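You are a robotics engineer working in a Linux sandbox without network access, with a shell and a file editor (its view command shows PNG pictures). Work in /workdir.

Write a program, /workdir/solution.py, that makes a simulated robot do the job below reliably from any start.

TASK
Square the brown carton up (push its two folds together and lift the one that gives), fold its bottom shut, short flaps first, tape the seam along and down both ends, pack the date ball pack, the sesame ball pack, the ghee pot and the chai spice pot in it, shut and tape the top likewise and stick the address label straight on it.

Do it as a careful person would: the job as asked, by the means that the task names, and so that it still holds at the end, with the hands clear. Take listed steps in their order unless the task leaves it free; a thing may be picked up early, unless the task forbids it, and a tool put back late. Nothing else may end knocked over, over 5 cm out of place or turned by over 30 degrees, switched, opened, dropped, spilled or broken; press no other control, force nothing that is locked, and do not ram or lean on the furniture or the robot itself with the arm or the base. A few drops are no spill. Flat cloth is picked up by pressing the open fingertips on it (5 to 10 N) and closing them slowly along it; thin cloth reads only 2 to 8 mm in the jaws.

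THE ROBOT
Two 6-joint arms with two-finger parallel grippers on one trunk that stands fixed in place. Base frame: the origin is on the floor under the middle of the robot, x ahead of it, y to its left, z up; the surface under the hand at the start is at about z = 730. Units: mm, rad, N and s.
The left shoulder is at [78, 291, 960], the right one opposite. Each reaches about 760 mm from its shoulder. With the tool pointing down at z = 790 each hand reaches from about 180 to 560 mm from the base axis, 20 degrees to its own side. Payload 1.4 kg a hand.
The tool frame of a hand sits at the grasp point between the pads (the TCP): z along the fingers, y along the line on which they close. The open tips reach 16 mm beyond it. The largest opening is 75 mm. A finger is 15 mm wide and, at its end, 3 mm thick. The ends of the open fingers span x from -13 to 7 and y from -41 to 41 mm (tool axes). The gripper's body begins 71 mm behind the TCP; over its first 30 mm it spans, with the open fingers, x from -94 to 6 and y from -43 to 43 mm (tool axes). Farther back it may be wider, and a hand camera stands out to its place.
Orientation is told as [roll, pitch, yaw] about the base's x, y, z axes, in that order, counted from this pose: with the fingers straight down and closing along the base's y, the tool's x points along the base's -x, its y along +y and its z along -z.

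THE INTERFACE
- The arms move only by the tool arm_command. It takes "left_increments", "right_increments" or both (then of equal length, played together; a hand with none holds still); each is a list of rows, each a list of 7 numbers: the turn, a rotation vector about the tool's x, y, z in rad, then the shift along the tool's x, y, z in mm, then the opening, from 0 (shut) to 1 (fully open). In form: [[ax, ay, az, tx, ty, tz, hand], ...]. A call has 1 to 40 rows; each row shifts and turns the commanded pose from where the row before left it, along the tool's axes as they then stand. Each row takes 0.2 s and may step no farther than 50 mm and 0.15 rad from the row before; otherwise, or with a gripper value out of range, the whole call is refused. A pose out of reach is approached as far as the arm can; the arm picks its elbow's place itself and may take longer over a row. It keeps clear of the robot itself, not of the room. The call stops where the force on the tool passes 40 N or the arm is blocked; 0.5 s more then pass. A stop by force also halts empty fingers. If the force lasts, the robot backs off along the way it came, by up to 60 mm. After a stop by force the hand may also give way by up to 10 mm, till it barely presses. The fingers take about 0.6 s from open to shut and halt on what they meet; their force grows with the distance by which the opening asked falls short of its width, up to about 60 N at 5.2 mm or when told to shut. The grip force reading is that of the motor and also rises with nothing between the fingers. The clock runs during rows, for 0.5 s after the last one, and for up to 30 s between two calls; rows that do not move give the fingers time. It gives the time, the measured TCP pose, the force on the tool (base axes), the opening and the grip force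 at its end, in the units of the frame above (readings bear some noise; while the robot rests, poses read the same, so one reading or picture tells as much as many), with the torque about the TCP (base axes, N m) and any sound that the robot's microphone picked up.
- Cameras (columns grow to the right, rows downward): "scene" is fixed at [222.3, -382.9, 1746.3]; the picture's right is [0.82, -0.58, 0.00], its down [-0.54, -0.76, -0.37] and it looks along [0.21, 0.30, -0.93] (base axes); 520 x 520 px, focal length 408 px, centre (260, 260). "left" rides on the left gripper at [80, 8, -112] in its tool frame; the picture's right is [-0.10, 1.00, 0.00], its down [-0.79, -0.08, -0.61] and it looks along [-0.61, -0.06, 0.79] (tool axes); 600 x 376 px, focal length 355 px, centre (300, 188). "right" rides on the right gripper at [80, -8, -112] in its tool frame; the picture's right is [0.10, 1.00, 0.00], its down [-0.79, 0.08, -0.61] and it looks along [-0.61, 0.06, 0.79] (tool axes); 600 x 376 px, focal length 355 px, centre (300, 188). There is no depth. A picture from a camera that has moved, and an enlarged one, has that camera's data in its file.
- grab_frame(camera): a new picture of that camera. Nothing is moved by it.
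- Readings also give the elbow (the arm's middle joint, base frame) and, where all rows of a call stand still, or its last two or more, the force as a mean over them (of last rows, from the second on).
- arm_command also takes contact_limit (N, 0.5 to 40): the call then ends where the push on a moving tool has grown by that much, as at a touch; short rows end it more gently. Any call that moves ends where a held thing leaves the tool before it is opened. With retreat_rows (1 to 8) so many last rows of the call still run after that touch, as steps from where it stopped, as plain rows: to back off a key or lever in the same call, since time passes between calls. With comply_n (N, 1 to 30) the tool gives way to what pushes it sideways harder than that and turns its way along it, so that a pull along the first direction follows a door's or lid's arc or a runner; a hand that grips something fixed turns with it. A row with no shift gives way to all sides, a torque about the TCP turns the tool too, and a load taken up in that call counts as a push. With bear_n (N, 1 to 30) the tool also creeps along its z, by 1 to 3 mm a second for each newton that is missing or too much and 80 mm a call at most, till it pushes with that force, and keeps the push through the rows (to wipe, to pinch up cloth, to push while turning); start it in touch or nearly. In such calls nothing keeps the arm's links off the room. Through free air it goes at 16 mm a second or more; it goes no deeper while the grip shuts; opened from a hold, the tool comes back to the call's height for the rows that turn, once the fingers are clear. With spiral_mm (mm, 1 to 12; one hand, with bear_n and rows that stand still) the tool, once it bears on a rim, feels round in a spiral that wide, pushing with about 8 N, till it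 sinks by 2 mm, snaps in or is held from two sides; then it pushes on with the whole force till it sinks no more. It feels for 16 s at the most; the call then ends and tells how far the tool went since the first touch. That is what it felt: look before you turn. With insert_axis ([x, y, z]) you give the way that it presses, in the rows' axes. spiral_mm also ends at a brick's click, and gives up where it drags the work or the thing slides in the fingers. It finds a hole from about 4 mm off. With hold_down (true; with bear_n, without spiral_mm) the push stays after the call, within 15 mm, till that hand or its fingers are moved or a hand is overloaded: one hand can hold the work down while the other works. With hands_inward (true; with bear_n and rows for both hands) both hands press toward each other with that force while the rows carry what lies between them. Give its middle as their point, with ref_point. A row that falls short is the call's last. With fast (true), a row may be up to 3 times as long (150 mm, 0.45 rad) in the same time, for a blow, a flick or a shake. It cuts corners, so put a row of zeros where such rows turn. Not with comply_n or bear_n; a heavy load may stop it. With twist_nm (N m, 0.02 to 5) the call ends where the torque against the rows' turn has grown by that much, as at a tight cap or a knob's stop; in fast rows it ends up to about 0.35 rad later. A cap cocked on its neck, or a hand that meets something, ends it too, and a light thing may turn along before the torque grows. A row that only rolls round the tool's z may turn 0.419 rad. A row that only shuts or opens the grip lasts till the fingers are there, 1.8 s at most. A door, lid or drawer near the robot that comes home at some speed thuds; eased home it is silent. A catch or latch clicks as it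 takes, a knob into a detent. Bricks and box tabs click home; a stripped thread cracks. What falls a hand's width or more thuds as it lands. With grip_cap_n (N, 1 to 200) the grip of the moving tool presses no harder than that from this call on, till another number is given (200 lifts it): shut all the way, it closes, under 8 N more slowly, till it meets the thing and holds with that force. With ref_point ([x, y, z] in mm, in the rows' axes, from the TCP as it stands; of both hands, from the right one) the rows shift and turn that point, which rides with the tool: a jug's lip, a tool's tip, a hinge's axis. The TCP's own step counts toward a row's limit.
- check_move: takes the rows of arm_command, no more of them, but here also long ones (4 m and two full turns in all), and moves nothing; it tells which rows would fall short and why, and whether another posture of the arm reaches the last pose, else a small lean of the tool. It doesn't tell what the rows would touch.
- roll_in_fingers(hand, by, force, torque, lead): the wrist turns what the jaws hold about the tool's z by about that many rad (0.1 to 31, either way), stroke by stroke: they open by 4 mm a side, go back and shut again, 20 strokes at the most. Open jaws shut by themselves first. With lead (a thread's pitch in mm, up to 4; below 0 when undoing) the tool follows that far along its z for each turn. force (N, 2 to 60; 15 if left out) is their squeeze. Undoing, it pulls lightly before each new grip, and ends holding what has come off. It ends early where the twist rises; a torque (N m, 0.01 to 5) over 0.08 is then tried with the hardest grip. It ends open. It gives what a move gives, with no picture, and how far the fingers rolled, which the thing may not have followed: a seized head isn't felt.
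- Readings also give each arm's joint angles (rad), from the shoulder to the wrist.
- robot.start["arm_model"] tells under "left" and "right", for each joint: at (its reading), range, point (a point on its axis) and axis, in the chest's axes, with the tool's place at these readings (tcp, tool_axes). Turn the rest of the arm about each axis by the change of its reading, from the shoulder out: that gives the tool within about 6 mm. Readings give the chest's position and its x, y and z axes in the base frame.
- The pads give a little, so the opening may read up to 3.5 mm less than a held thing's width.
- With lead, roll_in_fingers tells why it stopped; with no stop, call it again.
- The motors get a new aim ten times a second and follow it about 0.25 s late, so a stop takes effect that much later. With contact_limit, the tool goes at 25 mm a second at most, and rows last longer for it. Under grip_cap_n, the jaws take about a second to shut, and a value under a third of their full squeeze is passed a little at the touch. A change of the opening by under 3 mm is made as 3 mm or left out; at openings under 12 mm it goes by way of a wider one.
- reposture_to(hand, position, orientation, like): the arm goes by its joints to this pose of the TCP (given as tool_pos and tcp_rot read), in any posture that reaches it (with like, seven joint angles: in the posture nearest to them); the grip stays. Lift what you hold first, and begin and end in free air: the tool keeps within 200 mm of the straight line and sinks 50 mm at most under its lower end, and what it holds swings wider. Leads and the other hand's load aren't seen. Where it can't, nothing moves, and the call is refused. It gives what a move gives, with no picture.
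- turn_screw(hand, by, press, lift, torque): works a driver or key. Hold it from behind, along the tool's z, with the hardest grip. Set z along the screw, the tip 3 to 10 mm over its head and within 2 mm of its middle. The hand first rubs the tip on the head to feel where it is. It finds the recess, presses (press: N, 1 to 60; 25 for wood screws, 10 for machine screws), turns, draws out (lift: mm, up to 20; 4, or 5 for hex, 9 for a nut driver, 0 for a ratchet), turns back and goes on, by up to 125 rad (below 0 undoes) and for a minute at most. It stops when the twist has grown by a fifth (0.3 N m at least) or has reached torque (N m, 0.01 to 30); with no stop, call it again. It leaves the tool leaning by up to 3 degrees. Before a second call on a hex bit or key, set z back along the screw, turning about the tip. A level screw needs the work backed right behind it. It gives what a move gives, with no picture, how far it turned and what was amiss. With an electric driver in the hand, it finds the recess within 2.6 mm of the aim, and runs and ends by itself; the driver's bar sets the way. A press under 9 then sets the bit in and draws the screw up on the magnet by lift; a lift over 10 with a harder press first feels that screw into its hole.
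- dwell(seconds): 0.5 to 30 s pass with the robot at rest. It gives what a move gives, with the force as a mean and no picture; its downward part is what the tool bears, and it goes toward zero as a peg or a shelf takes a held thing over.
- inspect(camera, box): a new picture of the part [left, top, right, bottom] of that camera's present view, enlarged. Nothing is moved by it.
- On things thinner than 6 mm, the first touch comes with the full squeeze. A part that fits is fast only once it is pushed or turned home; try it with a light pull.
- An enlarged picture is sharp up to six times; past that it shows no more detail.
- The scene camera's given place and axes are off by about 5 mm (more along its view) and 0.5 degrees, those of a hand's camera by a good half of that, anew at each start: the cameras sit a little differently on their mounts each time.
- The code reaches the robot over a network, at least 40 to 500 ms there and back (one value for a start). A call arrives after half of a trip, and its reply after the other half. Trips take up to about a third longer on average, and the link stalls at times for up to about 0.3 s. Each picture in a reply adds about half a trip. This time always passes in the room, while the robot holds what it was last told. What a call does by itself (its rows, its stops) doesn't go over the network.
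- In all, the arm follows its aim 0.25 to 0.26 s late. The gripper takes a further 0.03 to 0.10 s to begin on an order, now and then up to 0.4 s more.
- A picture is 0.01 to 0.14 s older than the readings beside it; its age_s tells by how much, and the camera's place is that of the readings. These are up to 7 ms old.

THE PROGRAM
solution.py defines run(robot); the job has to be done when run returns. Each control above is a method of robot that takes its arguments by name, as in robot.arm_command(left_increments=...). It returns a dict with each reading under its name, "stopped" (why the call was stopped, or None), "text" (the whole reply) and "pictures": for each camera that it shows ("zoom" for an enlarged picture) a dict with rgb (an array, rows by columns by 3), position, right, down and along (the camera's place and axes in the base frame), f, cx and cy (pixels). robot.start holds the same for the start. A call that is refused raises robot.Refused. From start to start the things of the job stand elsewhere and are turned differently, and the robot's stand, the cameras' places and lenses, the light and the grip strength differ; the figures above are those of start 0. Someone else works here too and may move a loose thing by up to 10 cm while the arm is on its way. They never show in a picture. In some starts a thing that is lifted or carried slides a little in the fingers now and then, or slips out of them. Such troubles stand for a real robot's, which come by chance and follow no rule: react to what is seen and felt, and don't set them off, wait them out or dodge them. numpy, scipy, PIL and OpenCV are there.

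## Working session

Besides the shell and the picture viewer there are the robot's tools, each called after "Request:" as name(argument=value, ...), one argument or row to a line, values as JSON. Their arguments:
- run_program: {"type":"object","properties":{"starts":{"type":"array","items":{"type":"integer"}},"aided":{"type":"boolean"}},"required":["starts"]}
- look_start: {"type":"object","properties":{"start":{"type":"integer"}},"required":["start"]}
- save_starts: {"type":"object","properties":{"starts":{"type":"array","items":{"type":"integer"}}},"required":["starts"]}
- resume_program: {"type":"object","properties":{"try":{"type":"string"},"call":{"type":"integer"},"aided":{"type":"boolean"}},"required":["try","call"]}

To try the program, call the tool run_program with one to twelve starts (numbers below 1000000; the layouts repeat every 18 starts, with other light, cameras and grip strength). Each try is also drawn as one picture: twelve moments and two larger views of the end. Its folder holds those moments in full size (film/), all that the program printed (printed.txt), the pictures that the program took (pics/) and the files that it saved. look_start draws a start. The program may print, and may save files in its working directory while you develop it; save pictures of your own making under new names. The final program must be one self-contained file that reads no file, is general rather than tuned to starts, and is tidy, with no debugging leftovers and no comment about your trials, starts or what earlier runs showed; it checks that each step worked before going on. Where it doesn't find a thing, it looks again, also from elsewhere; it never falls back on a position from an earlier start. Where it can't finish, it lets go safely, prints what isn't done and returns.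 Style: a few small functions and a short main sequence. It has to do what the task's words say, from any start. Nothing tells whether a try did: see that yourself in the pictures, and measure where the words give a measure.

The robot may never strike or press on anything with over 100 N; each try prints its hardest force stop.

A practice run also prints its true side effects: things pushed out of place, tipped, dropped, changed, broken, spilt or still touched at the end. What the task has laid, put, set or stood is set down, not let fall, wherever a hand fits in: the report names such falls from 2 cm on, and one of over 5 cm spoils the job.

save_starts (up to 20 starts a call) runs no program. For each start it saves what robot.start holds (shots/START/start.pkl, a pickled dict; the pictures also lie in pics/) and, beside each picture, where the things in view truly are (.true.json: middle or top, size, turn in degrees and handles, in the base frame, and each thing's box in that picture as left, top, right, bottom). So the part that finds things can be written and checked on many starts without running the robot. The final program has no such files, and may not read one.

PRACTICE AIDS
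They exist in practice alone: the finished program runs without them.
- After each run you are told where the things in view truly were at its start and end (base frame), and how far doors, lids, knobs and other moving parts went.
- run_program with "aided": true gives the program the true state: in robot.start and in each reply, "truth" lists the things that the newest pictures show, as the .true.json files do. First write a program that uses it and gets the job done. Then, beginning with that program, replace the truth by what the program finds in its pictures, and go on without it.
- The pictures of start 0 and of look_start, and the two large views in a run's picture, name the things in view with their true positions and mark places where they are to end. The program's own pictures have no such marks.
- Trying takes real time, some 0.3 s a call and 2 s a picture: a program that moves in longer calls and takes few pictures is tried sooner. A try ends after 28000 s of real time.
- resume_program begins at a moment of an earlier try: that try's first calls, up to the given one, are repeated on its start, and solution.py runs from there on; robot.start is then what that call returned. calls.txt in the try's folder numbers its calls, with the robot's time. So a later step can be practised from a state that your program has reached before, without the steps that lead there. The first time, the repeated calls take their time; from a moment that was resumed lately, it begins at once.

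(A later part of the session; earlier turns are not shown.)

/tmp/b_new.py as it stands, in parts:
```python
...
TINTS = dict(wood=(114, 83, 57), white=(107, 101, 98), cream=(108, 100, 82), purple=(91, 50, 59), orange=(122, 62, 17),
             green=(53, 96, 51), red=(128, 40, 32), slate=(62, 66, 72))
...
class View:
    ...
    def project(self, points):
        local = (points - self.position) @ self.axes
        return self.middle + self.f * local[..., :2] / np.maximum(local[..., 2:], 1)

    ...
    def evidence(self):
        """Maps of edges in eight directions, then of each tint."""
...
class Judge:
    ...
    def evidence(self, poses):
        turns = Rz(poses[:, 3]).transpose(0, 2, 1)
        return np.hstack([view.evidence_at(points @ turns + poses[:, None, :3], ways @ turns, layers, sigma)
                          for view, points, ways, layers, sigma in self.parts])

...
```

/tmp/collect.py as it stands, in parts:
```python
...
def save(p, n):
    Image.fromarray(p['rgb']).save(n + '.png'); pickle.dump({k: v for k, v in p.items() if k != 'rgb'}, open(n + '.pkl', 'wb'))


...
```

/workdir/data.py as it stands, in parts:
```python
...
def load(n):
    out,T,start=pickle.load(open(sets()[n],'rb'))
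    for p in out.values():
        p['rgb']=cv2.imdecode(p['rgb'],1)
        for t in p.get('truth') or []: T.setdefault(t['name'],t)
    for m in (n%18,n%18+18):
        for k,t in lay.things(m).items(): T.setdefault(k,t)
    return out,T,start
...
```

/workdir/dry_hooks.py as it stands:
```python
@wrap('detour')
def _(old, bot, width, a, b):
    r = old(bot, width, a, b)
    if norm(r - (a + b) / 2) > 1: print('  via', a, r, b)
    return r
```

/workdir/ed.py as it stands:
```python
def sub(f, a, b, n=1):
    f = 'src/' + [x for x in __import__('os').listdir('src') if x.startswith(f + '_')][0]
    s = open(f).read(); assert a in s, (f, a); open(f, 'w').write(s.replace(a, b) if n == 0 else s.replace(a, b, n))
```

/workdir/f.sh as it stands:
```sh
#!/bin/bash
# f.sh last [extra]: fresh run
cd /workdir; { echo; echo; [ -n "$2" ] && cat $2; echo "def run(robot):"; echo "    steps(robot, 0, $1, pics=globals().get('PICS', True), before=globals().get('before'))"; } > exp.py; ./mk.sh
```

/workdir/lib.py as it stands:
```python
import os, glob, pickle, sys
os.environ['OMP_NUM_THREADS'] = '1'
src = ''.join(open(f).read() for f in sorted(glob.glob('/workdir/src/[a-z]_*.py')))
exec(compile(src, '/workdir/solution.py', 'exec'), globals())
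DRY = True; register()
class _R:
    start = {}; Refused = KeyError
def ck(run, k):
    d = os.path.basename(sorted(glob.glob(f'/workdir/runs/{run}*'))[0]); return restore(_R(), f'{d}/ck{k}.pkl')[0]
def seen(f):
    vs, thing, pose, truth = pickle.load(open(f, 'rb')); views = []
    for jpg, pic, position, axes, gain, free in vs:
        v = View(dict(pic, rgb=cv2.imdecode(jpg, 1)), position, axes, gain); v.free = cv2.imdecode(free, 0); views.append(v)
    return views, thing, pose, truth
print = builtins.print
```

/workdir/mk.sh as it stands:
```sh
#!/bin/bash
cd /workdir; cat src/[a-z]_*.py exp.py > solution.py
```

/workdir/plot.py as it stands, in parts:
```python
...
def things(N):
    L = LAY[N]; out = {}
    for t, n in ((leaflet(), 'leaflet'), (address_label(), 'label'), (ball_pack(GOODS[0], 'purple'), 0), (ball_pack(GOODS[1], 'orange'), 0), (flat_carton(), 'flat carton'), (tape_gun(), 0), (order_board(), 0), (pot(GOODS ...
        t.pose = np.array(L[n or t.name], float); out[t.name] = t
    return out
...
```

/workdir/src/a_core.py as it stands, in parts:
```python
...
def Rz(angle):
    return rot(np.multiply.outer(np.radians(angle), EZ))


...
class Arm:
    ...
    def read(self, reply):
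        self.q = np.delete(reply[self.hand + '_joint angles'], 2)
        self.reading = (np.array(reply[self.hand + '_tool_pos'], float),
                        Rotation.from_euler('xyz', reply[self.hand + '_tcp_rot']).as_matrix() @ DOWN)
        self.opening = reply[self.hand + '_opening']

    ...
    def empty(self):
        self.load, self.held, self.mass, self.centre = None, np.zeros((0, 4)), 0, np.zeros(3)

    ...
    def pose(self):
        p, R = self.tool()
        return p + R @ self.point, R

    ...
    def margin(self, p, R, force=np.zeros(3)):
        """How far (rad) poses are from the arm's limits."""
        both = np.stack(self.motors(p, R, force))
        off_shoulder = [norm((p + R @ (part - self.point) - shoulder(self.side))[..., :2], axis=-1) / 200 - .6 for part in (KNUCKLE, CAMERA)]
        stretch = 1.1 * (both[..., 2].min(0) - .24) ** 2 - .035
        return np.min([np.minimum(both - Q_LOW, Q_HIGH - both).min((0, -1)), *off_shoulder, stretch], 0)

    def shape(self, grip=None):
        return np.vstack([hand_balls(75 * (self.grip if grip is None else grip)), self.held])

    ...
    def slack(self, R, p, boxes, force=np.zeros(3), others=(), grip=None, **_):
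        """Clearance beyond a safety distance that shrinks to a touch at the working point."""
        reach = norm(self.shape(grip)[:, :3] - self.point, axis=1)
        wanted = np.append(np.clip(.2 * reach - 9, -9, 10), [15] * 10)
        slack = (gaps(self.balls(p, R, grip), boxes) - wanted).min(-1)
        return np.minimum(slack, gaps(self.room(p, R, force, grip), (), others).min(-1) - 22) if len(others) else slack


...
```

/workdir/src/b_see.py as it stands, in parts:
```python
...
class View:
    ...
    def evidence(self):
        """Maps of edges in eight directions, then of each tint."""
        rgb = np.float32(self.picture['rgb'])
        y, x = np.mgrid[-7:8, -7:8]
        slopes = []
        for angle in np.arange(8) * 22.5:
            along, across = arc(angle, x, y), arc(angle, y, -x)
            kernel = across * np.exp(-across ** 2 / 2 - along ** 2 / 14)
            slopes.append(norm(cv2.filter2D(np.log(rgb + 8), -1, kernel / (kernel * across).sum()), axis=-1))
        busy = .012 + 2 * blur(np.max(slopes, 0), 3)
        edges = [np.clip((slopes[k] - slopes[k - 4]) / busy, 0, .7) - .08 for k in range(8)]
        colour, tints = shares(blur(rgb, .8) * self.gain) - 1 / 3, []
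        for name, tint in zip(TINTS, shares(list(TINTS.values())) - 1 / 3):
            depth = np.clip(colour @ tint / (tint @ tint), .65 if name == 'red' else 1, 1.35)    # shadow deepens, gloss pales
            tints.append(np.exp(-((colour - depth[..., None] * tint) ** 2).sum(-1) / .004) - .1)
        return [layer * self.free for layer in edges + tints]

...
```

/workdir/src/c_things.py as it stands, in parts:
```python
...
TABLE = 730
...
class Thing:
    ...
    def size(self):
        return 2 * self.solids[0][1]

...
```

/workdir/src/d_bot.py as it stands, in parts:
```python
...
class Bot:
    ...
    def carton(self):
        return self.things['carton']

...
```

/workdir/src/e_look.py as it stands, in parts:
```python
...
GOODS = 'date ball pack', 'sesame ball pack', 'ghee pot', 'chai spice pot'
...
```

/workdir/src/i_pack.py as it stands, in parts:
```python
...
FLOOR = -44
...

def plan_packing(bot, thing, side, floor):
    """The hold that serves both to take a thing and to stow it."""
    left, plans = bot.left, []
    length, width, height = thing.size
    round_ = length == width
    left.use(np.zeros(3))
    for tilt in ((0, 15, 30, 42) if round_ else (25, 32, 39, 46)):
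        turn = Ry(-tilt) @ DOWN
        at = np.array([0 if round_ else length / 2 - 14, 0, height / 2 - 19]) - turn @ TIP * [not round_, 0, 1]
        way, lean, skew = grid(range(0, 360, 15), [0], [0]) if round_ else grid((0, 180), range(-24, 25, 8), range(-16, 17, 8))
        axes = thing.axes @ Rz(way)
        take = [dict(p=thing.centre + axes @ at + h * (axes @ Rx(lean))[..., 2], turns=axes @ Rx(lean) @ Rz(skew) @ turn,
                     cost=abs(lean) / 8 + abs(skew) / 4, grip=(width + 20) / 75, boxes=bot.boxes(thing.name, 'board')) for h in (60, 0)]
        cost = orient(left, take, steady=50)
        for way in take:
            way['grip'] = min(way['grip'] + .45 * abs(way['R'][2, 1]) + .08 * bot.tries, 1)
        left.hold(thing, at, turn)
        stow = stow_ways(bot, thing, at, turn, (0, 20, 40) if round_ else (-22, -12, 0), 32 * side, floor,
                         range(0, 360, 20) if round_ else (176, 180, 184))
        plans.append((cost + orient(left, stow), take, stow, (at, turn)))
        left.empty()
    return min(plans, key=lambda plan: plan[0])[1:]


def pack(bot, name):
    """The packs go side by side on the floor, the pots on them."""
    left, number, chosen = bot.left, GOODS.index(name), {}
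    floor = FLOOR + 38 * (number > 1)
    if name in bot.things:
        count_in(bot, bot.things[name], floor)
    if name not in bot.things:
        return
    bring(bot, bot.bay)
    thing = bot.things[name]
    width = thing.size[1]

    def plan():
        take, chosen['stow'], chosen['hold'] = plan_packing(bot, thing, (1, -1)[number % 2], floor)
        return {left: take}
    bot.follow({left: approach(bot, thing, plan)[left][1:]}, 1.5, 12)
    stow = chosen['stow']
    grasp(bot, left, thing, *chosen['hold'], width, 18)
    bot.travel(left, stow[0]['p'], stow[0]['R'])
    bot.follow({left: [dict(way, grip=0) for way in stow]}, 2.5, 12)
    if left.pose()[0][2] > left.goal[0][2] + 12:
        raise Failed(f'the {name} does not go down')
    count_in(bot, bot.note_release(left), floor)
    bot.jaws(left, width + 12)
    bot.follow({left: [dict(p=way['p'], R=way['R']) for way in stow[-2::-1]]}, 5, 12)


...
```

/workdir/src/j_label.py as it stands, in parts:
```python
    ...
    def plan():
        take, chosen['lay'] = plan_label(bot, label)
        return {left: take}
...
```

```bash
cd /workdir && cat > t3.py <<'E'
import pickle, numpy as np
a,b=(pickle.load(open(f,'rb')) for f in ('old.pkl','new.pkl'))
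for x,y in zip(a,b):
    if x[2]<1.8 or y[2]<1.8 or np.abs(np.subtract(x[3],y[3])).max()>2.5: print(x[0],x[1],x[2],y[2],x[3],y[3],x[4],y[4])
print(len(a),np.mean([x[2] for x in a]),np.mean([x[2] for x in b]))
E
python3 t3.py; cat > t4.py <<'E'
from lib import *
import multiprocessing as mp, inspect
text=open('src/i_pack.py').read(); body=text[text.index('def plan_packing'):text.index('def pack(')]
def one(run):
    out=[]
    for k in (12,13):
        try: bot=ck(run,k)
        except Exception: continue
        bot.carton.pose=np.r_[bot.bay[:2],bot.carton.pose[2],bot.bay[-1]]
        for d in (19,26):
            exec(body.replace('height / 2 - 19',f'height / 2 - {d}').replace('[0])[1:]','[0])'),globals())
            thing=bot.things[GOODS[k-12]]
            c,take,stow,hold=plan_packing(bot,thing,(1,-1)[k%2],FLOOR)
            s1=min(bot.left.slack(**w) for w in take); bot.left.hold(thing,*hold)
            out.append(f"{k} d{d} c{c:.0f} take {s1:.0f} stow {[round(float(bot.left.slack(**w))) for w in stow]} m{min(bot.left.margin(w['p'],w['R']) for w in take+stow):.2f}"); bot.left.empty()
    return run+'\n  '+'\n  '.join(out)
with mp.Pool(2) as P:
    for r in P.imap(one,['117_start360','117_start363','117_start366','109_start275','117_start374','117_start377']): print(r)
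E
time python3 t4.py
```

```text
109_start271/see84.pkl 2 1.59 1.86 [330.5, -616.0, 759.0, 10.0] [347.5, -612.0, 759.0, 10.7] [-4.0, 3.0, 0.0] [-22.0, -1.0, -1.0]
109_start271/see109.pkl 2 1.56 1.83 [330.5, -640.9, 759.0, 12.5] [342.0, -637.4, 759.0, 13.2] [-4.0, 3.0, -0.0] [-16.0, -1.0, -1.0]
109_start273/see85.pkl 2 1.26 2.98 [366.0, -555.5, 759.0, -18.8] [365.5, -557.5, 759.0, -16.3] [0.0, -2.0, 1.0] [0.0, -0.0, -2.0]
109_start273/see106.pkl 2 1.17 3.02 [345.6, -619.6, 759.0, -17.8] [345.6, -621.1, 759.0, -15.8] [-2.0, -1.0, -0.0] [-2.0, 0.0, -2.0]
109_start277/see83.pkl 2 1.45 2.71 [436.5, -494.5, 759.0, -10.0] [436.5, -494.5, 759.0, -10.0] [-8.0, -6.0, -2.0] [-8.0, -6.0, -2.0]
109_start277/see102.pkl 2 1.25 2.66 [430.5, -507.8, 759.0, -8.8] [431.0, -507.8, 759.0, -8.8] [-10.0, -5.0, -1.0] [-10.0, -5.0, -1.0]
117_start360/see141.pkl 2 1.24 2.3 [428.5, -595.5, 759.0, -2.3] [429.0, -595.5, 759.0, -2.1] [-0.0, -4.0, -2.0] [-1.0, -4.0, -2.0]
117_start363/see85.pkl 2 1.58 2.44 [360.5, -551.5, 759.0, -17.8] [360.5, -551.0, 759.0, -18.6] [6.0, -6.0, -0.0] [6.0, -7.0, 1.0]
117_start363/see104.pkl 2 1.63 2.75 [339.5, -617.7, 759.0, -17.5] [339.5, -617.7, 759.0, -17.5] [4.0, -5.0, -1.0] [4.0, -5.0, -1.0]
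117_start365/see78.pkl 1 1.21 1.26 [525.0, -594.5, 759.0, 81.4] [525.0, -594.5, 759.0, 81.4] None None
117_start365/see150.pkl 2 0.91 3.1 [483.5, -568.5, 759.0, 1.7] [484.5, -568.5, 759.0, 1.9] [-4.0, 2.0, -2.0] [-6.0, 2.0, -2.0]
117_start365/see152.pkl 1 1.07 1.08 [490.5, -579.5, 759.0, 20.5] [490.5, -579.5, 759.0, 20.5] None None
117_start365/see157.pkl 2 1.35 2.51 [483.0, -571.0, 759.0, 4.7] [482.5, -571.0, 759.0, 4.1] [-4.0, 4.0, -5.0] [-4.0, 4.0, -4.0]
117_start365/see162.pkl 2 0.84 3.16 [485.5, -567.5, 759.0, 2.2] [485.5, -567.5, 759.0, 2.2] [-6.0, 0.0, -2.0] [-6.0, 0.0, -2.0]
117_start365/see164.pkl 1 1.23 1.25 [524.5, -594.5, 759.0, 81.2] [524.5, -594.5, 759.0, 81.2] None None
117_start365/see179.pkl 2 0.86 2.94 [484.0, -566.5, 759.0, 1.7] [484.0, -566.5, 759.0, 1.7] [-5.0, -0.0, -2.0] [-5.0, -0.0, -2.0]
117_start365/see181.pkl 1 1.15 1.18 [524.5, -595.0, 759.0, 81.4] [524.5, -595.0, 759.0, 81.4] None None
117_start365/see191.pkl 2 0.89 3.19 [485.5, -567.5, 759.0, 2.4] [485.5, -567.5, 759.0, 2.4] [-6.0, 0.0, -2.0] [-6.0, 0.0, -2.0]
117_start365/see193.pkl 1 1.07 1.08 [490.5, -579.5, 759.0, 20.0] [491.0, -579.5, 759.0, 20.5] None None
117_start365/see203.pkl 2 0.83 3.28 [484.5, -567.0, 759.0, 2.6] [484.5, -567.0, 759.0, 2.6] [-6.0, 0.0, -3.0] [-6.0, 0.0, -3.0]
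117_start366/see91.pkl 2 1.33 2.98 [365.5, -525.0, 759.0, 6.6] [365.5, -525.0, 759.0, 5.6] [4.0, 1.0, -2.0] [4.0, 1.0, -1.0]
117_start366/see110.pkl 2 1.22 3.01 [373.6, -566.1, 759.0, 7.9] [372.6, -566.6, 759.0, 8.4] [5.0, 0.0, -1.0] [6.0, 1.0, -1.0]
117_start369/see84.pkl 2 1.47 2.85 [416.5, -582.0, 759.0, -2.3] [416.5, -581.5, 759.0, -2.1] [-2.0, 2.0, -1.0] [-2.0, 2.0, -1.0]
117_start369/see102.pkl 2 1.53 3.0 [432.0, -635.9, 759.0, -2.6] [432.0, -635.9, 759.0, -2.8] [-2.0, 2.0, -1.0] [-2.0, 2.0, -1.0]
117_start374/see87.pkl 2 1.19 1.99 [524.0, -463.5, 759.0, -3.9] [534.0, -463.5, 759.0, -3.4] [-2.0, -2.0, -1.0] [-12.0, -2.0, -2.0]
117_start374/see108.pkl 2 1.04 2.2 [529.5, -478.3, 759.0, -4.7] [530.0, -478.3, 759.0, -4.7] [-4.0, -4.0, -1.0] [-4.0, -4.0, -1.0]
117_start376/see107.pkl 2 1.53 2.86 [431.7, -689.5, 759.0, -0.4] [432.2, -689.0, 759.0, -0.3] [-14.0, -3.0, -1.0] [-14.0, -3.0, -1.0]
117_start377/see139.pkl 2 1.61 3.11 [439.5, -633.5, 759.0, 15.4] [439.5, -634.0, 759.0, 14.7] [4.0, 2.0, -0.0] [4.0, 2.0, 0.0]
62 1.9183870967741936 2.779193548387097
117_start360
  12 d19 c27 take 22 stow [45, 10, -3, -3, -4, -4] m0.14
  12 d26 c26 take 19 stow [34, 12, -3, -3, -4, -4] m0.13
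  13 d19 c21 take 24 stow [40, 12, -1, -1, -2, -2] m0.12
  13 d26 c21 take 21 stow [28, 4, -1, -2, -2, -2] m0.15
117_start363
  12 d19 c32 take -3 stow [45, 15, 1, -3, -4, -4] m0.24
  12 d26 c32 take -3 stow [46, 18, -3, -3, -4, -4] m0.35
  13 d19 c23 take 0 stow [42, 24, 12, 1, -2, -6] m0.25
  13 d26 c29 take 0 stow [40, 18, 10, -2, -6, -5] m0.26
117_start366
  12 d19 c21 take 23 stow [45, 23, 10, -3, -4, -4] m0.18
  12 d26 c21 take 20 stow [46, 18, 9, -3, -4, -4] m0.23
109_start275
  
117_start374
  12 d19 c25 take 23 stow [48, 18, -3, -3, -4, -4] m0.13
  12 d26 c25 take 20 stow [48, 12, -3, -3, -4, -4] m0.18
  13 d19 c20 take 28 stow [40, 12, -1, -1, -2, -2] m0.17
  13 d26 c20 take 22 stow [31, 10, -2, -1, -2, -2] m0.12
117_start377
  12 d19 c21 take 24 stow [45, 23, 10, -3, -4, -4] m0.55
  12 d26 c21 take 21 stow [46, 18, 9, -3, -4, -4] m0.54
  13 d19 c24 take 20 stow [31, 13, 10, -2, -2, -2] m0.10
  13 d26 c24 take 19 stow [46, 18, 10, -2, -2, -2] m0.11
real	0m3.817s
user	0m5.757s
sys	0m0.263s
```

```bash
cd /workdir && cat > t5.py <<'E'
from lib import *
tiles=[]
for f,poses in (('109_start271/see84.pkl',([330.5,-616,759,10],[347.5,-612,759,10.7])),('117_start374/see87.pkl',([524,-463.5,759,-3.9],[534,-463.5,759,-3.4]))):
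    views,thing,pose,truth=seen('runs/'+f); row=[]
    for v in views:
        im=np.ascontiguousarray(v.picture['rgb']).copy(); im[v.free==0]//=2
        for p,c in zip(poses,((0,255,0),(0,160,255))):
            for corners,_ in thing.faces:
                P=corners@Rz(p[3]).T+p[:3]; cv2.polylines(im,[np.int32(v.project(P)*16)],True,c,1,cv2.LINE_AA,4)
        row.append(cv2.resize(im,(int(im.shape[1]*376/im.shape[0]),376)))
    row.append(cv2.cvtColor(np.uint8(np.clip(views[1].evidence[8+list(TINTS).index('red')]+.1,0,1)*255),cv2.COLOR_GRAY2RGB))
    tiles.append(np.hstack(row))
Image.fromarray(np.vstack(tiles)).save('v/a.png')
E
python3 t5.py
```

```text
(no output)
```

View /workdir/v/a.png

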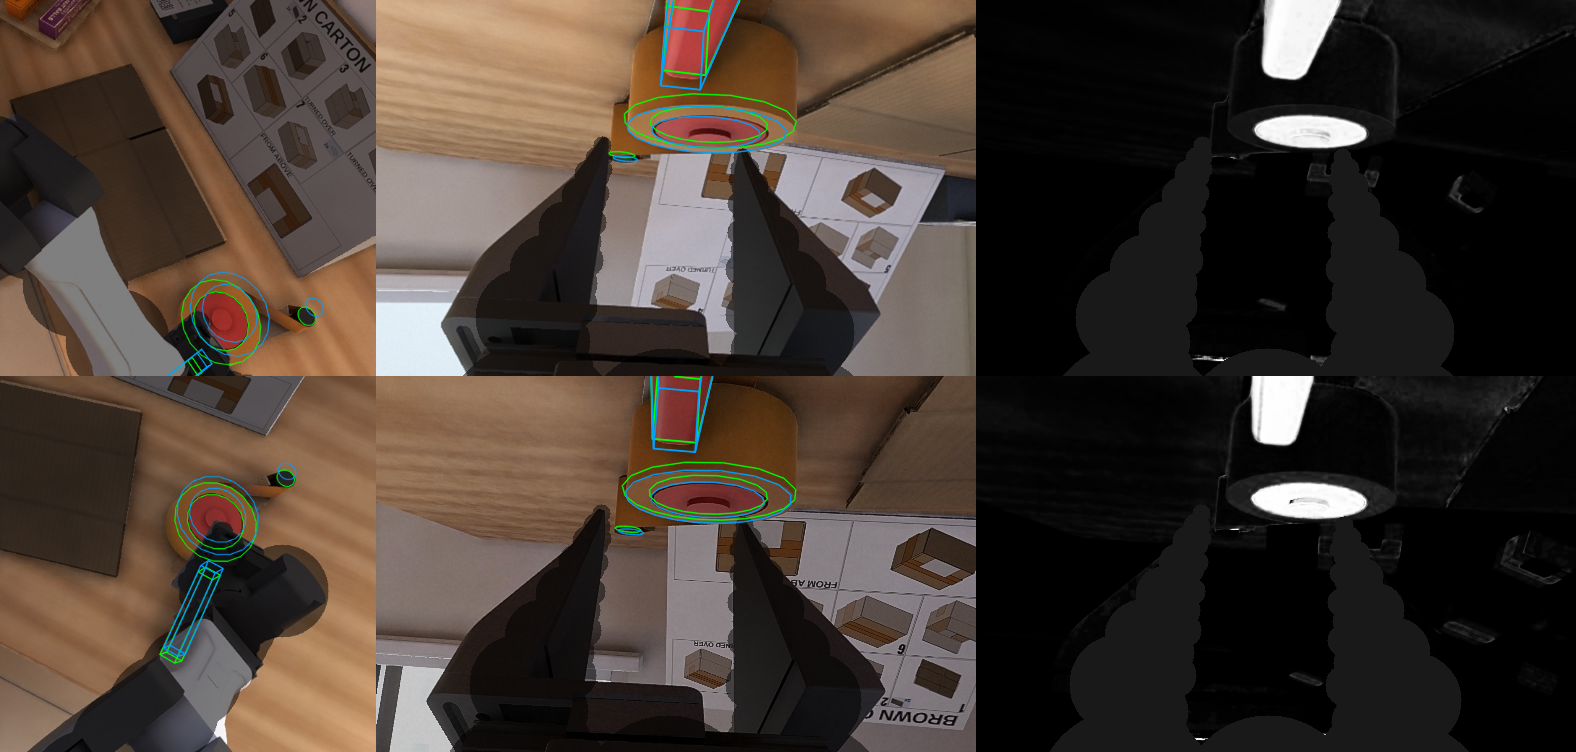

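```bash
cd /workdir && cat > t6.py <<'E'
from lib import *
import multiprocessing as mp
text=open('src/b_see.py').read()
fs=[x[0] for x in pickle.load(open('old.pkl','rb')) if x[1]==2]
def one(v):
    t=text.replace(".65 if name",f"{v} if name")
    g=dict(globals()); exec(t,g); out=[]
    for f in fs:
        vs,thing,pose,truth=pickle.load(open('runs/'+f,'rb')); views=[]
        for jpg,pic,position,axes,gain,free in vs:
            w=g['View'](dict(pic,rgb=cv2.imdecode(jpg,1)),position,axes,gain); w.free=cv2.imdecode(free,0); views.append(w)
        thing.pose=pose+[6,-5,0,4]; p,score,sure=g['fit'](views,thing,40,15)
        tr=[t for t in truth or [] if 'gun' in t['name']]
        if tr: out.append([sure,*(np.r_[tr[0]['centre'][:2],tr[0]['yaw']]-p[[0,1,3]])])
    o=np.array(out); return v,np.sort(o[:,0])[:4].round(2).tolist(),np.sqrt((o[:,1:]**2).mean(0)).round(1).tolist(),np.sort(abs(o[:,1]))[-5:].round().tolist()
with mp.Pool(2) as P:
    for r in P.imap(one,(1,.88,.8,.72)): print(r)
E
time python3 t6.py
```

```text
(1, [0.83, 0.84, 0.86, 0.89], [5.2, 4.0, 2.2], [8.0, 8.0, 10.0, 14.0, 14.0])
(0.88, [1.53, 1.55, 1.58, 1.65], [5.3, 3.9, 2.3], [8.0, 8.0, 10.0, 14.0, 14.0])
(0.8, [1.87, 2.06, 2.08, 2.13], [5.2, 3.8, 2.2], [8.0, 8.0, 10.0, 14.0, 14.0])
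(0.72, [1.86, 1.99, 2.17, 2.23], [6.4, 3.8, 2.1], [10.0, 12.0, 14.0, 14.0, 22.0])
real	2m18.701s
user	4m13.425s
sys	0m10.233s
```

```bash
cd /workdir && python3 - <<'E'
from ed import sub
sub('b', ".65 if name == 'red'", ".85 if name == 'red'")
sub('i', "height / 2 - 19]", "height / 2 - 25]")
sub('i', """    def plan():
        take,""", """    def plan():
        if bot.tries:
            thing.pose = np.r_[thing.pose[:2], ground_under(bot, thing) + thing.size[2] / 2, thing.pose[3]]
        take,""")
sub('i', """def stow_ways(""", """def ground_under(bot, thing):
    \"\"\"What has been dropped may lie beside the board.\"\"\"
    board = bot.things['board']
    return TABLE + board.size[2] * (abs((thing.centre - board.centre) @ board.axes) < board.size / 2)[:2].all()


def stow_ways(""")
E
grep -h "board" runs/118_*/log.txt runs/117_*/log.txt | cut -c1-120; cat src/j_label.py; sed -n 1,32p src/g_fold.py; sed -n 66,175p src/g_fold.py
```

```text
  see 77 board sure 3.1 [291 132 736  13] moved [-13  56   0  13] true-seen [ 6 -4  0] 0
  see 76 board sure 2.9 [580 204 736  65] moved [-53  24   0  65] true-seen [-4 -4  0] 0
  see 75 board sure 3.8 [371 230 736  27] moved [-27  52   0  27] true-seen [5 1 0] -0
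  see 76 board sure 3.7 [444  56 736  23] moved [ 22 -54   0  23] true-seen [-1  1  0] -1
  see 78 board sure 2.7 [462 206 736 -75] moved [-56 -15   0 -75] true-seen [-2 -5  0] -0
  see 76 board sure 3.7 [324 205 736  -4] moved [ 3 57  0 -4] true-seen [-4  0  0] -0
  see 84 board sure 3.0 [584 202 736  64] moved [-51  25   0  64] true-seen [-8 -2  0] 1
  see 84 board sure 3.5 [432 146 736 -12] moved [-10 -43   0 -12] true-seen [  2 -14   0] -0
  see 76 board sure 3.5 [426 131 736 -77] moved [ 57  13   0 -77] true-seen [1 3 0] -1
  see 76 board sure 3.4 [444  62 736  23] moved [ 22 -54   0  23] true-seen [-1 -5  0] -1
  see 78 board sure 2.7 [461 206 736 -75] moved [-56 -14   0 -75] true-seen [ 0 -5  0] -0
  see 79 board sure 2.0 [326 130 736  33] moved [-32  48   0  33] true-seen [  1 -11   0] -1
  see 76 board sure 3.7 [323 202 736  -4] moved [ 4 57  0 -4] true-seen [-3  3  0] -0
  see 77 board sure 2.7 [289 131 736  13] moved [-14  56   0  13] true-seen [ 8 -3  0] -0
  see 77 board sure 3.5 [406 176 736  68] moved [ 53 -21   0  68] true-seen [3 2 0] 0
  see 79 board sure 3.1 [585 202 736  64] moved [-52  26   0  64] true-seen [-9 -2  0] 1
  see 83 board sure 3.5 [433 144 736 -12] moved [-10 -42   0 -12] true-seen [  1 -13   0] -0
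  see 76 board sure 3.5 [426 133 736 -77] moved [ 57  13   0 -77] true-seen [1 1 0] -1
  see 77 board sure 2.9 [344 140 736  71] moved [ 55 -20   0  71] true-seen [ 1 -4  0] 0
  see 79 board sure 3.5 [494 226 736 -16] moved [-17 -59   0 -16] true-seen [ 1 -1  0] 0
  see 76 board sure 3.4 [446  61 736  23] moved [ 22 -54   0  23] true-seen [-2 -4  0] -1
  see 76 board sure 3.4 [419  94 736  39] moved [ 36 -46   0  39] true-seen [0 2 0] 0


# ---------------------------------------------------------------- the label

PINCHED = 13                 # how far the fingertips reach onto the label's end
LABEL_SIDE = -31             # from the seam to the label's middle


def label_turn(way, pitch, skew, roll):
    """Tool axes for holding a label that runs this way and slopes down by `pitch`; it bends only about its width."""
    return Rz(way) @ Ry(pitch) @ Rz(skew) @ Ry(-90) @ Rz(roll) @ DOWN


def plan_label(bot, label):
    carton, left, plans = bot.carton, bot.left, []
    seam, boxes = -carton.axes[:, 0], bot.boxes()
    end, far = label.centre + (PINCHED - 57) * label.axes[:, 0], carton.at(-52, LABEL_SIDE, HALF_HEIGHT)
    for pitch, skew, roll in zip(*grid((8, 16, 24, 32), range(-60, 16, 15), (90, -90))):
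        R = label_turn(label.pose[3], pitch, skew, roll)
        take = [dict(p=end - d * R[:, 2] + h * EZ, R=R, grip=.36, boxes=boxes) for d, h in ((40, 6), (15, 0), (0, 0))]
        R = label_turn(heading(seam), 30, skew, roll)
        lay = [dict(p=far - (114 - PINCHED) * arc(slope, seam, -EZ) + h * EZ, R=R, grip=0, boxes=boxes)
               for slope, h in ((38, 22), (38, 0), (28, 0), (17, 0), (6, 0))]
        cost = pitch / 12 + sum(risk(left.margin(w['p'], w['R']), left.slack(**w)) for w in (take[0], take[-1], lay[0], lay[-1]))
        plans.append((cost, take, lay))
    return min(plans, key=lambda plan: plan[0])[1:]


def pinch_label(bot, way, along):
    """Deeper than in the last try, if that missed it; but not so deep that the fingers shut on the feeder's bar."""
    for deeper in 4 * bot.tries - np.arange(0, 22, 7):
        bot.follow({bot.left: [dict(way, p=way['p'] + deeper * along)]}, 1.5)
        bot.jaws(bot.left, 0)
        if bot.left.opening < 1.2:
            return bot.left.goal[0]
        bot.jaws(bot.left, 75 * way['grip'])
    raise Failed('the fingers do not shut on the label alone')


def dab(bot, spots):
    """Press the label on with the right fingertips, spot by spot; wiping would drag the carton along."""
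    carton, right = bot.carton, bot.right
    right.use(TIP)
    ways = [dict(p=carton.at(x, LABEL_SIDE + y, HALF_HEIGHT + 1 + h), force=-f * EZ, bear=EZ * (f > 0), grip=0,
                 boxes=bot.boxes(), others=bot.other(right)) for x, y in spots for h, f in ((14, 0), (0, 8))]
    orient(right, ways, steady=30)
    bot.travel(right, ways[0]['p'] + 20 * EZ, ways[0]['R'], 0)
    for above, on in zip(ways[::2], ways[1::2]):
        if right.force.any():
            bot.go(right, 6, p=right.goal[0] + 14 * EZ, force=0)
        bot.follow({right: [above]})
        bot.go(right, 5, **on)


def stick_label(bot):
    bring(bot, bot.station, loose=2)
    left, label, chosen = bot.left, bot.things['label'], {}
    label.solids = label.solids[:1]
    left.use(TIP)

    def plan():
        take, chosen['lay'] = plan_label(bot, label)
        return {left: take}
    take, lay = approach(bot, label, plan)[left], chosen['lay']
    bot.follow({left: take[1:2]}, 1.5)
    pinched = pinch_label(bot, take[2], label.axes[:, 0])
    bot.move({left: [dict(p=pinched + h * EZ - d * label.axes[:, 0]) for d, h in ((3, 20), (12, 50), (25, 95))]}, 5)
    left.held = np.array([(*(TIP + (d * label.axes @ Ry(10)[:, 0]) @ take[0]['R']), 30) for d in (30, 60, 85)])
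    bot.start({left: lay})
    left.empty()
    bot.follow({left: lay[1:]}, 2, 5)
    dab(bot, [(-42, 0), (-10, 0)])
    bot.go(left, p=left.goal[0] + 6 * EZ, grip=12 / 75)
    bot.follow({left: [dict(p=left.goal[0] - d * left.goal[1][:, 2]) for d in (15, 30, 45)]}, 3, 4)
    bot.park(left)
    back_off(bot, bot.right, by=20)
    dab(bot, [(20, 0), (46, 24), (46, -24), (0, -24), (-42, -24), (-42, 24), (0, 24)])
    back_off(bot, bot.right)
    find_label(bot)


def find_label(bot):
    """The turn of the label on the carton."""
    bot.park()
    carton = locate(bot, bot.carton)
    label = Thing('label on the carton', 0, [box((0, 0, 0), (114, 76, 1))], [(rectangle(0 * EZ, 57 * EX, 38 * EY), 'white')])
    label.pose = place = np.append(carton.at(0, LABEL_SIDE, HALF_HEIGHT), carton.pose[3])
    miss = locate(bot, label, reach=40).pose - place
    if norm(miss[:2]) > 35:
        raise Failed('the label is not on the carton')
    return miss[3]


def check_label(bot):
    if abs(find_label(bot)) > 8:
        raise Failed('it is crooked')


# ---------------------------------------------------------------- folding

def flap_way(bot, kind, side, angle, radius, force=0, shift=0, off=5, grip=0, both=False):
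    """A fingertip on a flap's outer face."""
    carton = bot.carton
    crease, along, normal = carton.flap(kind, side, angle)
    folded = {(1, kind, s): angle for s in ((1, -1) if both else (side,))}
    return dict(p=carton.centre + crease + radius * along + shift * carton.axes[:, 1 - kind] + off * normal,
                force=-force * normal, grip=grip, boxes=bot.boxes('carton') + carton.boxes(folded))


def straddle(carton, side, tilts, lean=0):
    """Tool axes whose fingers close across the carton, the +y finger toward one long wall."""
    return carton.axes @ Rz(90 - 90 * side) @ Rx(-lean) @ Ry(-np.array(tilts)) @ DOWN


def bearable(arm, way):
    """Less force where the joints would give so far that the robot takes the arm for blocked."""
    give = norm(np.subtract(*arm.motors(way['p'], way['R'], way['force'])))
    return dict(way, force=way['force'] * .2 / max(give, .2))


def back_off(bot, *arms, by=50):
    """Back along the fingers, or upward where that is out of reach."""
    def away(arm, p, R):
        return next((to for to in (p - by * R[:, 2], p + by * EZ, p + by / 2 * EZ) if arm.margin(to, R) > 0), p)
    bot.relax(*arms)
    bot.move({arm: [dict(p=away(arm, *arm.goal))] for arm in arms}, 15)


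    along, middle = carton.axes[:, 0], carton.centre
    top = pin[-1]['p'] + 2 * WALLS[1] * np.cos(np.radians(angle + side)) * along
    bot.follow({holder: pin[1:2]})
    bot.move({holder: [*pin[2:], dict(p=top)]}, 8)
    for way in push[1:]:
        bot.follow({pusher: [way], holder: [dict(p=top, force=pin[-1]['force'] - .4 * (way['force'] @ along) * along, bear=EZ)]})
    sunk = holder.pose()[0][2] < top[2] - 15
    bot.relax(pusher)
    bot.move({pusher: [dict(way, force=0) for way in push[-2::-1]]}, 15)
    back_off(bot, holder)
    if sunk:
        raise Failed('the carton has sunk under the hand')
    carton.angle, carton.angles[1, SHORT, side] = 87, 36
    bot.park()
    if norm(locate(bot, carton, reach=50, turn=15).centre - middle) > 35:
        raise Failed('the carton has given way instead of the flap')


def fold_short_flaps(bot):
    """Fold both at once; a crease springs back, so they go far beyond level."""
    carton = bot.carton

    def plan():
        plans, start = {}, max(min(carton.angles[1, SHORT, side] for side in (1, -1)) - 8, 0)
        for arm, end in ((bot.left, 100), (bot.right, 160)):
            arm.use(TIP)
            angles = [start, start, *np.linspace(start + 6, 98, 8), *np.linspace(98, end, 5)[1:]]
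            plans[arm] = [flap_way(bot, SHORT, arm.side, a, 55, min(2 * i, 4.5), off=5 if i else 24, both=True)
                          for i, a in enumerate(angles)]
        return orient_pair(plans)
    plans = approach(bot, carton, plan)
    bot.follow({arm: ways[1:] for arm, ways in plans.items()})
    bot.relax(*plans)
    bot.move({arm: [dict(way, force=0) for way in ways[:4:-1]] for arm, ways in plans.items()}, 12)
    back_off(bot, *plans)
    carton.angle = np.clip(carton.angle, 87.5, 92.5)
    carton.angles.update({(1, SHORT, 1): 58, (1, SHORT, -1): 94})
    seen = read_flaps(bot, SHORT, 0, 36, 58, 94)
    if seen[1] < 30 or seen[-1] < 90:
        raise Failed('a short flap does not stay down')


LONG_ANGLES = 0, 0, 8, 18, 30, 42, 54, 65, 76, 88


def fold_near_flap(bot):
    """The left hand holds its short flap down and backs the far wall, while the right one folds the near long flap."""
    carton, (left, right) = bot.carton, bot.arms

    def plan():
        left.use(finger(-1, 62))
        brace = [dict(flap_way(bot, SHORT, 1, a, 35, f, -15, off, 62 / 75), boxes=bot.boxes('carton'))
                 for a, f, off in ((60, 0, 30), (60, 0, 30), (65, 1, 4), (85, 3, 3), (102, 5, 3))]
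        orient(left, brace, straddle(carton, -1, range(30, 65, 5)))
        for way, back in zip(brace, (75, 0)):
            way['p'] = way['p'] - back * way['R'][:, 2] - 8 * carton.axes[:, 1]
        return {left: brace}
    bot.park(right)
    brace, across = approach(bot, carton, plan)[left], carton.axes[:, 1]
    bot.follow({left: brace[1:]})
    carton.angles[1, SHORT, 1] = 100
    right.use(finger(-1, 66))
    near = [dict(flap_way(bot, LONG, 1, a, 57, min(3 * i, 7), 62, 4 if i else 22, 66 / 75), others=bot.other(right))
            for i, a in enumerate(LONG_ANGLES)]
    orient(right, near, straddle(carton, 1, range(-30, 45, 5), 20))
    bot.start({right: near})
    bot.follow({right: near[1:],
                left: [dict(force=brace[-1]['force'] - (way['force'] @ across) * across, bear=EZ) for way in near[1:]]})
    carton.angles[1, LONG, 1] = 88


def fold_far_flap(bot):
    """The right hand holds the near flap down and backs the near wall, while the left one folds the far long flap."""
    carton, (left, right) = bot.carton, bot.arms
    across = carton.axes[:, 1]
    right.trim = np.zeros(6)
    for radius in (50, 43, 36):
        right.use(finger(-1, radius + 8))
        bot.go(right, 4, **flap_way(bot, LONG, 1, 90, radius, 11, 62, 2, (radius + 8) / 75))
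    bot.relax(left)
    bot.go(left, p=left.goal[0] - 95 * left.goal[1][:, 2] - 6 * across)
    carton.angles[1, SHORT, 1] = 88
    left.use(TIP)
    far = [flap_way(bot, LONG, -1, a, np.interp(a, (18, 60), (60, 49)), min(2.6 * i, 7.5), 62, 5 if i else 24)
           for i, a in enumerate(LONG_ANGLES)]
    brace = [dict(force=-11 * EZ - (way['force'] @ across) * across, bear=EZ) for way in far]
    for way, mate in zip(far, brace):
        way['others'] = right.room(*right.goal, mate['force'])
    orient(left, far)
    bot.start({left: far})
    bot.follow({left: far[1:], right: brace[1:]})
    bot.relax(left, right)
    bot.move({arm: [dict(p=arm.goal[0] + 65 * EZ - 30 * arm.side * across)] for arm in bot.arms}, 10)
    carton.angles.update({(1, LONG, side): 48 for side in (1, -1)})


def fold_shut(bot):
    if bot.carton.angles[1, LONG, 1]:
        bot.carton.angles[1, LONG, 1] = 48
        if all(read_flaps(bot, LONG, 0, 48).values()):
            return
    bring(bot, bot.station, loose=2)
    if not bot.carton.angles[1, LONG, 1]:
        fold_short_flaps(bot)
    fold_near_flap(bot)
    fold_far_flap(bot)
    if not all(read_flaps(bot, LONG, 0, 48).values()):
        raise Failed('a long flap has not folded')
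```

```bash
cd /workdir && cp -r src old/src6 && ./f.sh 30 && tail -3 solution.py && V=-1 timeout 200 python3 dry.py 0-21 5 2>&1 | tail -8; ./f.sh 30
```

```text
def run(robot):
    steps(robot, 0, 30, pics=globals().get('PICS', True), before=globals().get('before'))
=== layout 5
#0 survey @0 t9 cpu 1 m 0.17 s 999 g -11l[265 462 930] <<<
#9 fold the bottom shut @136 t452 cpu 28 m 0.12 s -7r[ 515 -161  854] g 18 <<<
#14 draw the packs clear of the flaps @343 t770 cpu 0 m 0.16 s -6l[ 523 -170  758] g 21 <<<
  label turn 0.0 [  0. -31.  54.]
  label turn 0.0 [  0. -31.  54.]
END 22 @ 616
station [ 450. -100.  136.] [ 450. -100.  136.] real 107 MB 183
```

Request:
run_program(
  starts=[415,417,419,420,421,422,424,426,427,428,429,430],
  aided=true,
)

```text
start 415: the program ran to its end; ended at 458 s after 214 calls; force stops 0; side effects: none; picture: runs/119_start415/film.png
truly, at the start (base frame, mm): brown carton middle [327.0, -235.0, 732.0], turned -92.0 degrees; date ball pack middle [380.0, 35.0, 761.0], turned -148.0 degrees; brown carton inside top [282.0, -233.0, 808.0], turned -92.0 degrees; sesame ball pack middle [335.0, 106.0, 761.0], turned -148.0 degrees; ghee pot middle [322.0, 211.0, 763.0], turned -148.0 degrees; chai spice pot middle [246.0, 163.0, 761.0], turned -148.0 degrees; address label middle [587.0, -53.0, 805.0], turned -93.0 degrees; brown carton left wall middle [328.0, -199.0, 738.0], turned to 2.0 degrees (shut 90.0, open 0.0); brown carton left top flap middle [413.0, -202.0, 738.0], turned to 0.0 degrees (shut 90.0, open 0.0); brown carton front top flap middle [416.0, -238.0, 732.0], turned to 0.0 degrees (shut 90.0, open 0.0); brown carton left bottom flap middle [243.0, -196.0, 738.0], turned to 0.0 degrees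 (shut 90.0, open 0.0); brown carton front bottom flap middle [238.0, -231.0, 732.0], turned to 0.0 degrees (shut 90.0, open 0.0); brown carton back wall middle [322.0, -384.0, 741.0], turned to 178.0 degrees (shut 90.0, open 0.0); brown carton back top flap middle [410.0, -388.0, 741.0], turned to 0.0 degrees (shut 90.0, open 0.0); order board middle [327.0, 119.0, 736.0], turned -148.0 degrees; brown carton back bottom flap middle [233.0, -381.0, 741.0], turned to 0.0 degrees (shut 90.0, open 0.0)
truly, at the end (base frame, mm): brown carton middle [328.0, -256.0, 732.0], turned -93.0 degrees; date ball pack middle [380.0, 35.0, 761.0], turned -148.0 degrees; sesame ball pack middle [335.0, 106.0, 761.0], turned -148.0 degrees; chai spice pot middle [246.0, 163.0, 761.0], turned -148.0 degrees; address label middle [587.0, -53.0, 805.0], turned -93.0 degrees; brown carton left wall middle [333.0, -151.0, 809.0], turned to 84.5 degrees (shut 90.0, open 0.0); brown carton right wall middle [321.0, -374.0, 808.0], turned to 84.5 degrees (shut 90.0, open 0.0); brown carton left top flap middle [418.0, -157.0, 808.0], turned to 1.1 degrees (shut 90.0, open 0.0); brown carton right bottom flap middle [236.0, -370.0, 808.0], turned to -0.0 degrees (shut 90.0, open 0.0); brown carton left bottom flap middle [249.0, -146.0, 809.0], turned to 0.0 degrees (shut 90.0, open 0.0); brown carton right top flap middle [406.0, -379.0, 808.0], turned to -0.0 degrees (shut 90.0, open 0.0); red tape gun middle [294.0, -547.0, 759.0], turned 14.0 degrees; brown carton back wall middle [327.0, -270.0, 885.0], turned to 95.5 degrees (shut 90.0, open 0.0); brown carton back bottom flap middle [238.0, -265.0, 885.0], turned to 0.0 degrees (shut 90.0, open 0.0); brown carton back top flap middle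 [416.0, -275.0, 885.0], turned to 0.0 degrees (shut 90.0, open 0.0); brown carton front top flap middle [416.0, -261.0, 732.0], turned to 0.1 degrees (shut 90.0, open 0.0)
truly, parts that move: brown carton left wall turns from 90 (shut) to 0 (open) degrees: 2 at the start, 2 to 135 on the way, 84.5 at the end; brown carton left top flap turns from 90 (shut) to 0 (open) degrees: 0 at the start, 0 to 3.3 on the way, 1.1 at the end; brown carton front top flap turns from 90 (shut) to 0 (open) degrees: 0 at the start, 0 to 0.1 on the way, 0.1 at the end; brown carton left bottom flap turns from 90 (shut) to 0 (open) degrees: 0 at the start, 0 to 0 on the way, 0 at the end; brown carton front bottom flap turns from 90 (shut) to 0 (open) degrees: 0 at the start, 0 to 0.1 on the way, 0 at the end; brown carton back wall turns from 90 (shut) to 0 (open) degrees: 178 at the start, 45 to 178 on the way, 95.5 at the end; brown carton back top flap turns from 90 (shut) to 0 (open) degrees: 0 at the start, 0 to 0 on the way, 0 at the end; brown carton back bottom flap turns from 90 (shut) to 0 (open) degrees: 0 at the start, 0 to 0 on the way, 0 at the end
  FAILED #1 @104 the tape gun has slipped from the fingers ['clear_gun:1607', 'move_gun:1596', 'set_down:1571', 'follow:809', 'move:745', 'heed:764']
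in approach
    there = glance(bot, [thing], plans, 110, None) or confirmed
            ~~~~~~^^^^^^^^^^^^^^^^^^^^^^^^^^^^^^^^
  File "solution.py", line 2148, in <lambda>
    new = functools.wraps(old)(lambda *a, **k: f(old, *a, **k))
                                               ~^^^^^^^^^^^^^^
  File "solution.py", line 2157, in _
    before = shapes[0].pose; LOG['fits'] = []; r = old(bot, shapes, arms, reach, turn)
                                                   ~~~^^^^^^^^^^^^^^^^^^^^^^^^^^^^^^^^
  File "solution.py", line 929, in glance
    if sure <= 1 or shape.mass and not arms and shown < .6:
                    ^^^^^^^^^^
AttributeError: 'Carton' object has no attribute 'mass'

start 417: the program ran to its end; ended at 805 s after 302 calls; force stops 0; side effects: none; picture: runs/119_start417/film.png
truly, at the start (base frame, mm): brown carton middle [362.0, -220.0, 732.0], turned -112.0 degrees; date ball pack middle [320.0, 30.0, 761.0], turned -167.0 degrees; brown carton inside top [321.0, -204.0, 808.0], turned -112.0 degrees; sesame ball pack middle [301.0, 113.0, 761.0], turned -167.0 degrees; ghee pot middle [323.0, 216.0, 763.0], turned -167.0 degrees; chai spice pot middle [236.0, 196.0, 761.0], turned -167.0 degrees; address label middle [545.0, -45.0, 805.0], turned -102.0 degrees; order board middle [297.0, 128.0, 736.0], turned -167.0 degrees; brown carton left bottom flap middle [297.0, -156.0, 738.0], turned to 0.0 degrees (shut 90.0, open 0.0); brown carton front bottom flap middle [280.0, -187.0, 732.0], turned to 0.0 degrees (shut 90.0, open 0.0); brown carton left wall middle [375.0, -188.0, 738.0], turned to 2.0 degrees (shut 90.0, open 0.0); brown carton left top flap middle [454.0, -219.0, 738.0], turned to 0.0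 degrees (shut 90.0, open 0.0); brown carton front top flap middle [445.0, -253.0, 732.0], turned to 0.0 degrees (shut 90.0, open 0.0); label feeder middle [571.0, -50.0, 767.0], turned -102.0 degrees; brown carton back bottom flap middle [224.0, -326.0, 741.0], turned to 0.0 degrees (shut 90.0, open 0.0); brown carton back wall middle [307.0, -359.0, 741.0], turned to 178.0 degrees (shut 90.0, open 0.0)
truly, at the end (base frame, mm): brown carton middle [354.0, -240.0, 732.0], turned -112.0 degrees; date ball pack middle [320.0, 30.0, 761.0], turned -167.0 degrees; sesame ball pack middle [301.0, 113.0, 761.0], turned -167.0 degrees; ghee pot middle [323.0, 216.0, 763.0], turned -167.0 degrees; address label middle [545.0, -45.0, 805.0], turned -102.0 degrees; brown carton left wall middle [394.0, -141.0, 809.0], turned to 86.2 degrees (shut 90.0, open 0.0); brown carton right wall middle [310.0, -349.0, 808.0], turned to 86.2 degrees (shut 90.0, open 0.0); brown carton right bottom flap middle [231.0, -317.0, 808.0], turned to -0.0 degrees (shut 90.0, open 0.0); brown carton left top flap middle [472.0, -173.0, 809.0], turned to 0.1 degrees (shut 90.0, open 0.0); brown carton left bottom flap middle [315.0, -109.0, 809.0], turned to 0.0 degrees (shut 90.0, open 0.0); brown carton right top flap middle [389.0, -380.0, 808.0], turned to -0.0 degrees (shut 90.0, open 0.0); brown carton back wall middle [350.0, -249.0, 885.0], turned to 93.8 degrees (shut 90.0, open 0.0); red tape gun middle [292.0, -543.0, 759.0], turned 20.0 degrees; label feeder middle [571.0, -50.0, 767.0], turned -102.0 degrees; brown carton back bottom flap middle [268.0, -216.0, 885.0], turned to 0.0 degrees (shut 90.0, open 0.0); brown carton back top flap middle [432.0, -283.0, 885.0], turned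 to 0.0 degrees (shut 90.0, open 0.0)
truly, parts that move: brown carton left bottom flap turns from 90 (shut) to 0 (open) degrees: 0 at the start, 0 to 0 on the way, 0 at the end; brown carton front bottom flap turns from 90 (shut) to 0 (open) degrees: 0 at the start, 0 to 0.1 on the way, 0.1 at the end; brown carton left wall turns from 90 (shut) to 0 (open) degrees: 2 at the start, 2 to 135 on the way, 86.2 at the end; brown carton left top flap turns from 90 (shut) to 0 (open) degrees: 0 at the start, 0 to 0.1 on the way, 0.1 at the end; brown carton front top flap turns from 90 (shut) to 0 (open) degrees: 0 at the start, 0 to 0.1 on the way, 0.1 at the end; brown carton back bottom flap turns from 90 (shut) to 0 (open) degrees: 0 at the start, 0 to 0 on the way, 0 at the end; brown carton back wall turns from 90 (shut) to 0 (open) degrees: 178 at the start, 45 to 178 on the way, 93.8 at the end; brown carton right bottom flap turns from 90 (shut) to 0 (open) degrees: -0 at the start, -0 to -0 on the way, -0 at the end
  FAILED #0 @99 the chai spice pot is not to be seen ['survey:1116', 'locate:949']
in approach
    there = glance(bot, [thing], plans, 110, None) or confirmed
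            ~~~~~~^^^^^^^^^^^^^^^^^^^^^^^^^^^^^^^^
  File "solution.py", line 2148, in <lambda>
    new = functools.wraps(old)(lambda *a, **k: f(old, *a, **k))
                                               ~^^^^^^^^^^^^^^
  File "solution.py", line 2157, in _
    before = shapes[0].pose; LOG['fits'] = []; r = old(bot, shapes, arms, reach, turn)
                                                   ~~~^^^^^^^^^^^^^^^^^^^^^^^^^^^^^^^^
  File "solution.py", line 929, in glance
    if sure <= 1 or shape.mass and not arms and shown < .6:
                    ^^^^^^^^^^
AttributeError: 'Carton' object has no attribute 'mass'

start 419: the program ran to its end; ended at 372 s after 166 calls; force stops 0; side effects: none; picture: runs/119_start419/film.png
truly, at the start (base frame, mm): brown carton middle [472.0, -167.0, 732.0], turned -95.0 degrees; date ball pack middle [667.0, 157.0, 761.0], turned -115.0 degrees; brown carton inside top [427.0, -162.0, 808.0], turned -95.0 degrees; sesame ball pack middle [590.0, 194.0, 761.0], turned -115.0 degrees; ghee pot middle [523.0, 275.0, 763.0], turned -115.0 degrees; chai spice pot middle [485.0, 193.0, 761.0], turned -115.0 degrees; address label middle [744.0, -23.0, 805.0], turned -88.0 degrees; brown carton left bottom flap middle [390.0, -124.0, 738.0], turned to 0.0 degrees (shut 90.0, open 0.0); brown carton front bottom flap middle [383.0, -158.0, 732.0], turned to 0.0 degrees (shut 90.0, open 0.0); brown carton left wall middle [475.0, -132.0, 738.0], turned to 2.0 degrees (shut 90.0, open 0.0); brown carton back bottom flap middle [369.0, -307.0, 741.0], turned to 0.0 degrees (shut 90.0, open 0.0); brown carton back wall middle [458.0, -316.0, 741.0], turned to 178.0 degrees (shut 90.0, open 0.0); brown carton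 left top flap middle [559.0, -140.0, 738.0], turned to 0.0 degrees (shut 90.0, open 0.0); brown carton front top flap middle [560.0, -175.0, 732.0], turned to 0.0 degrees (shut 90.0, open 0.0); brown carton back top flap middle [546.0, -324.0, 741.0], turned to 0.0 degrees (shut 90.0, open 0.0); order board middle [576.0, 200.0, 736.0], turned -115.0 degrees
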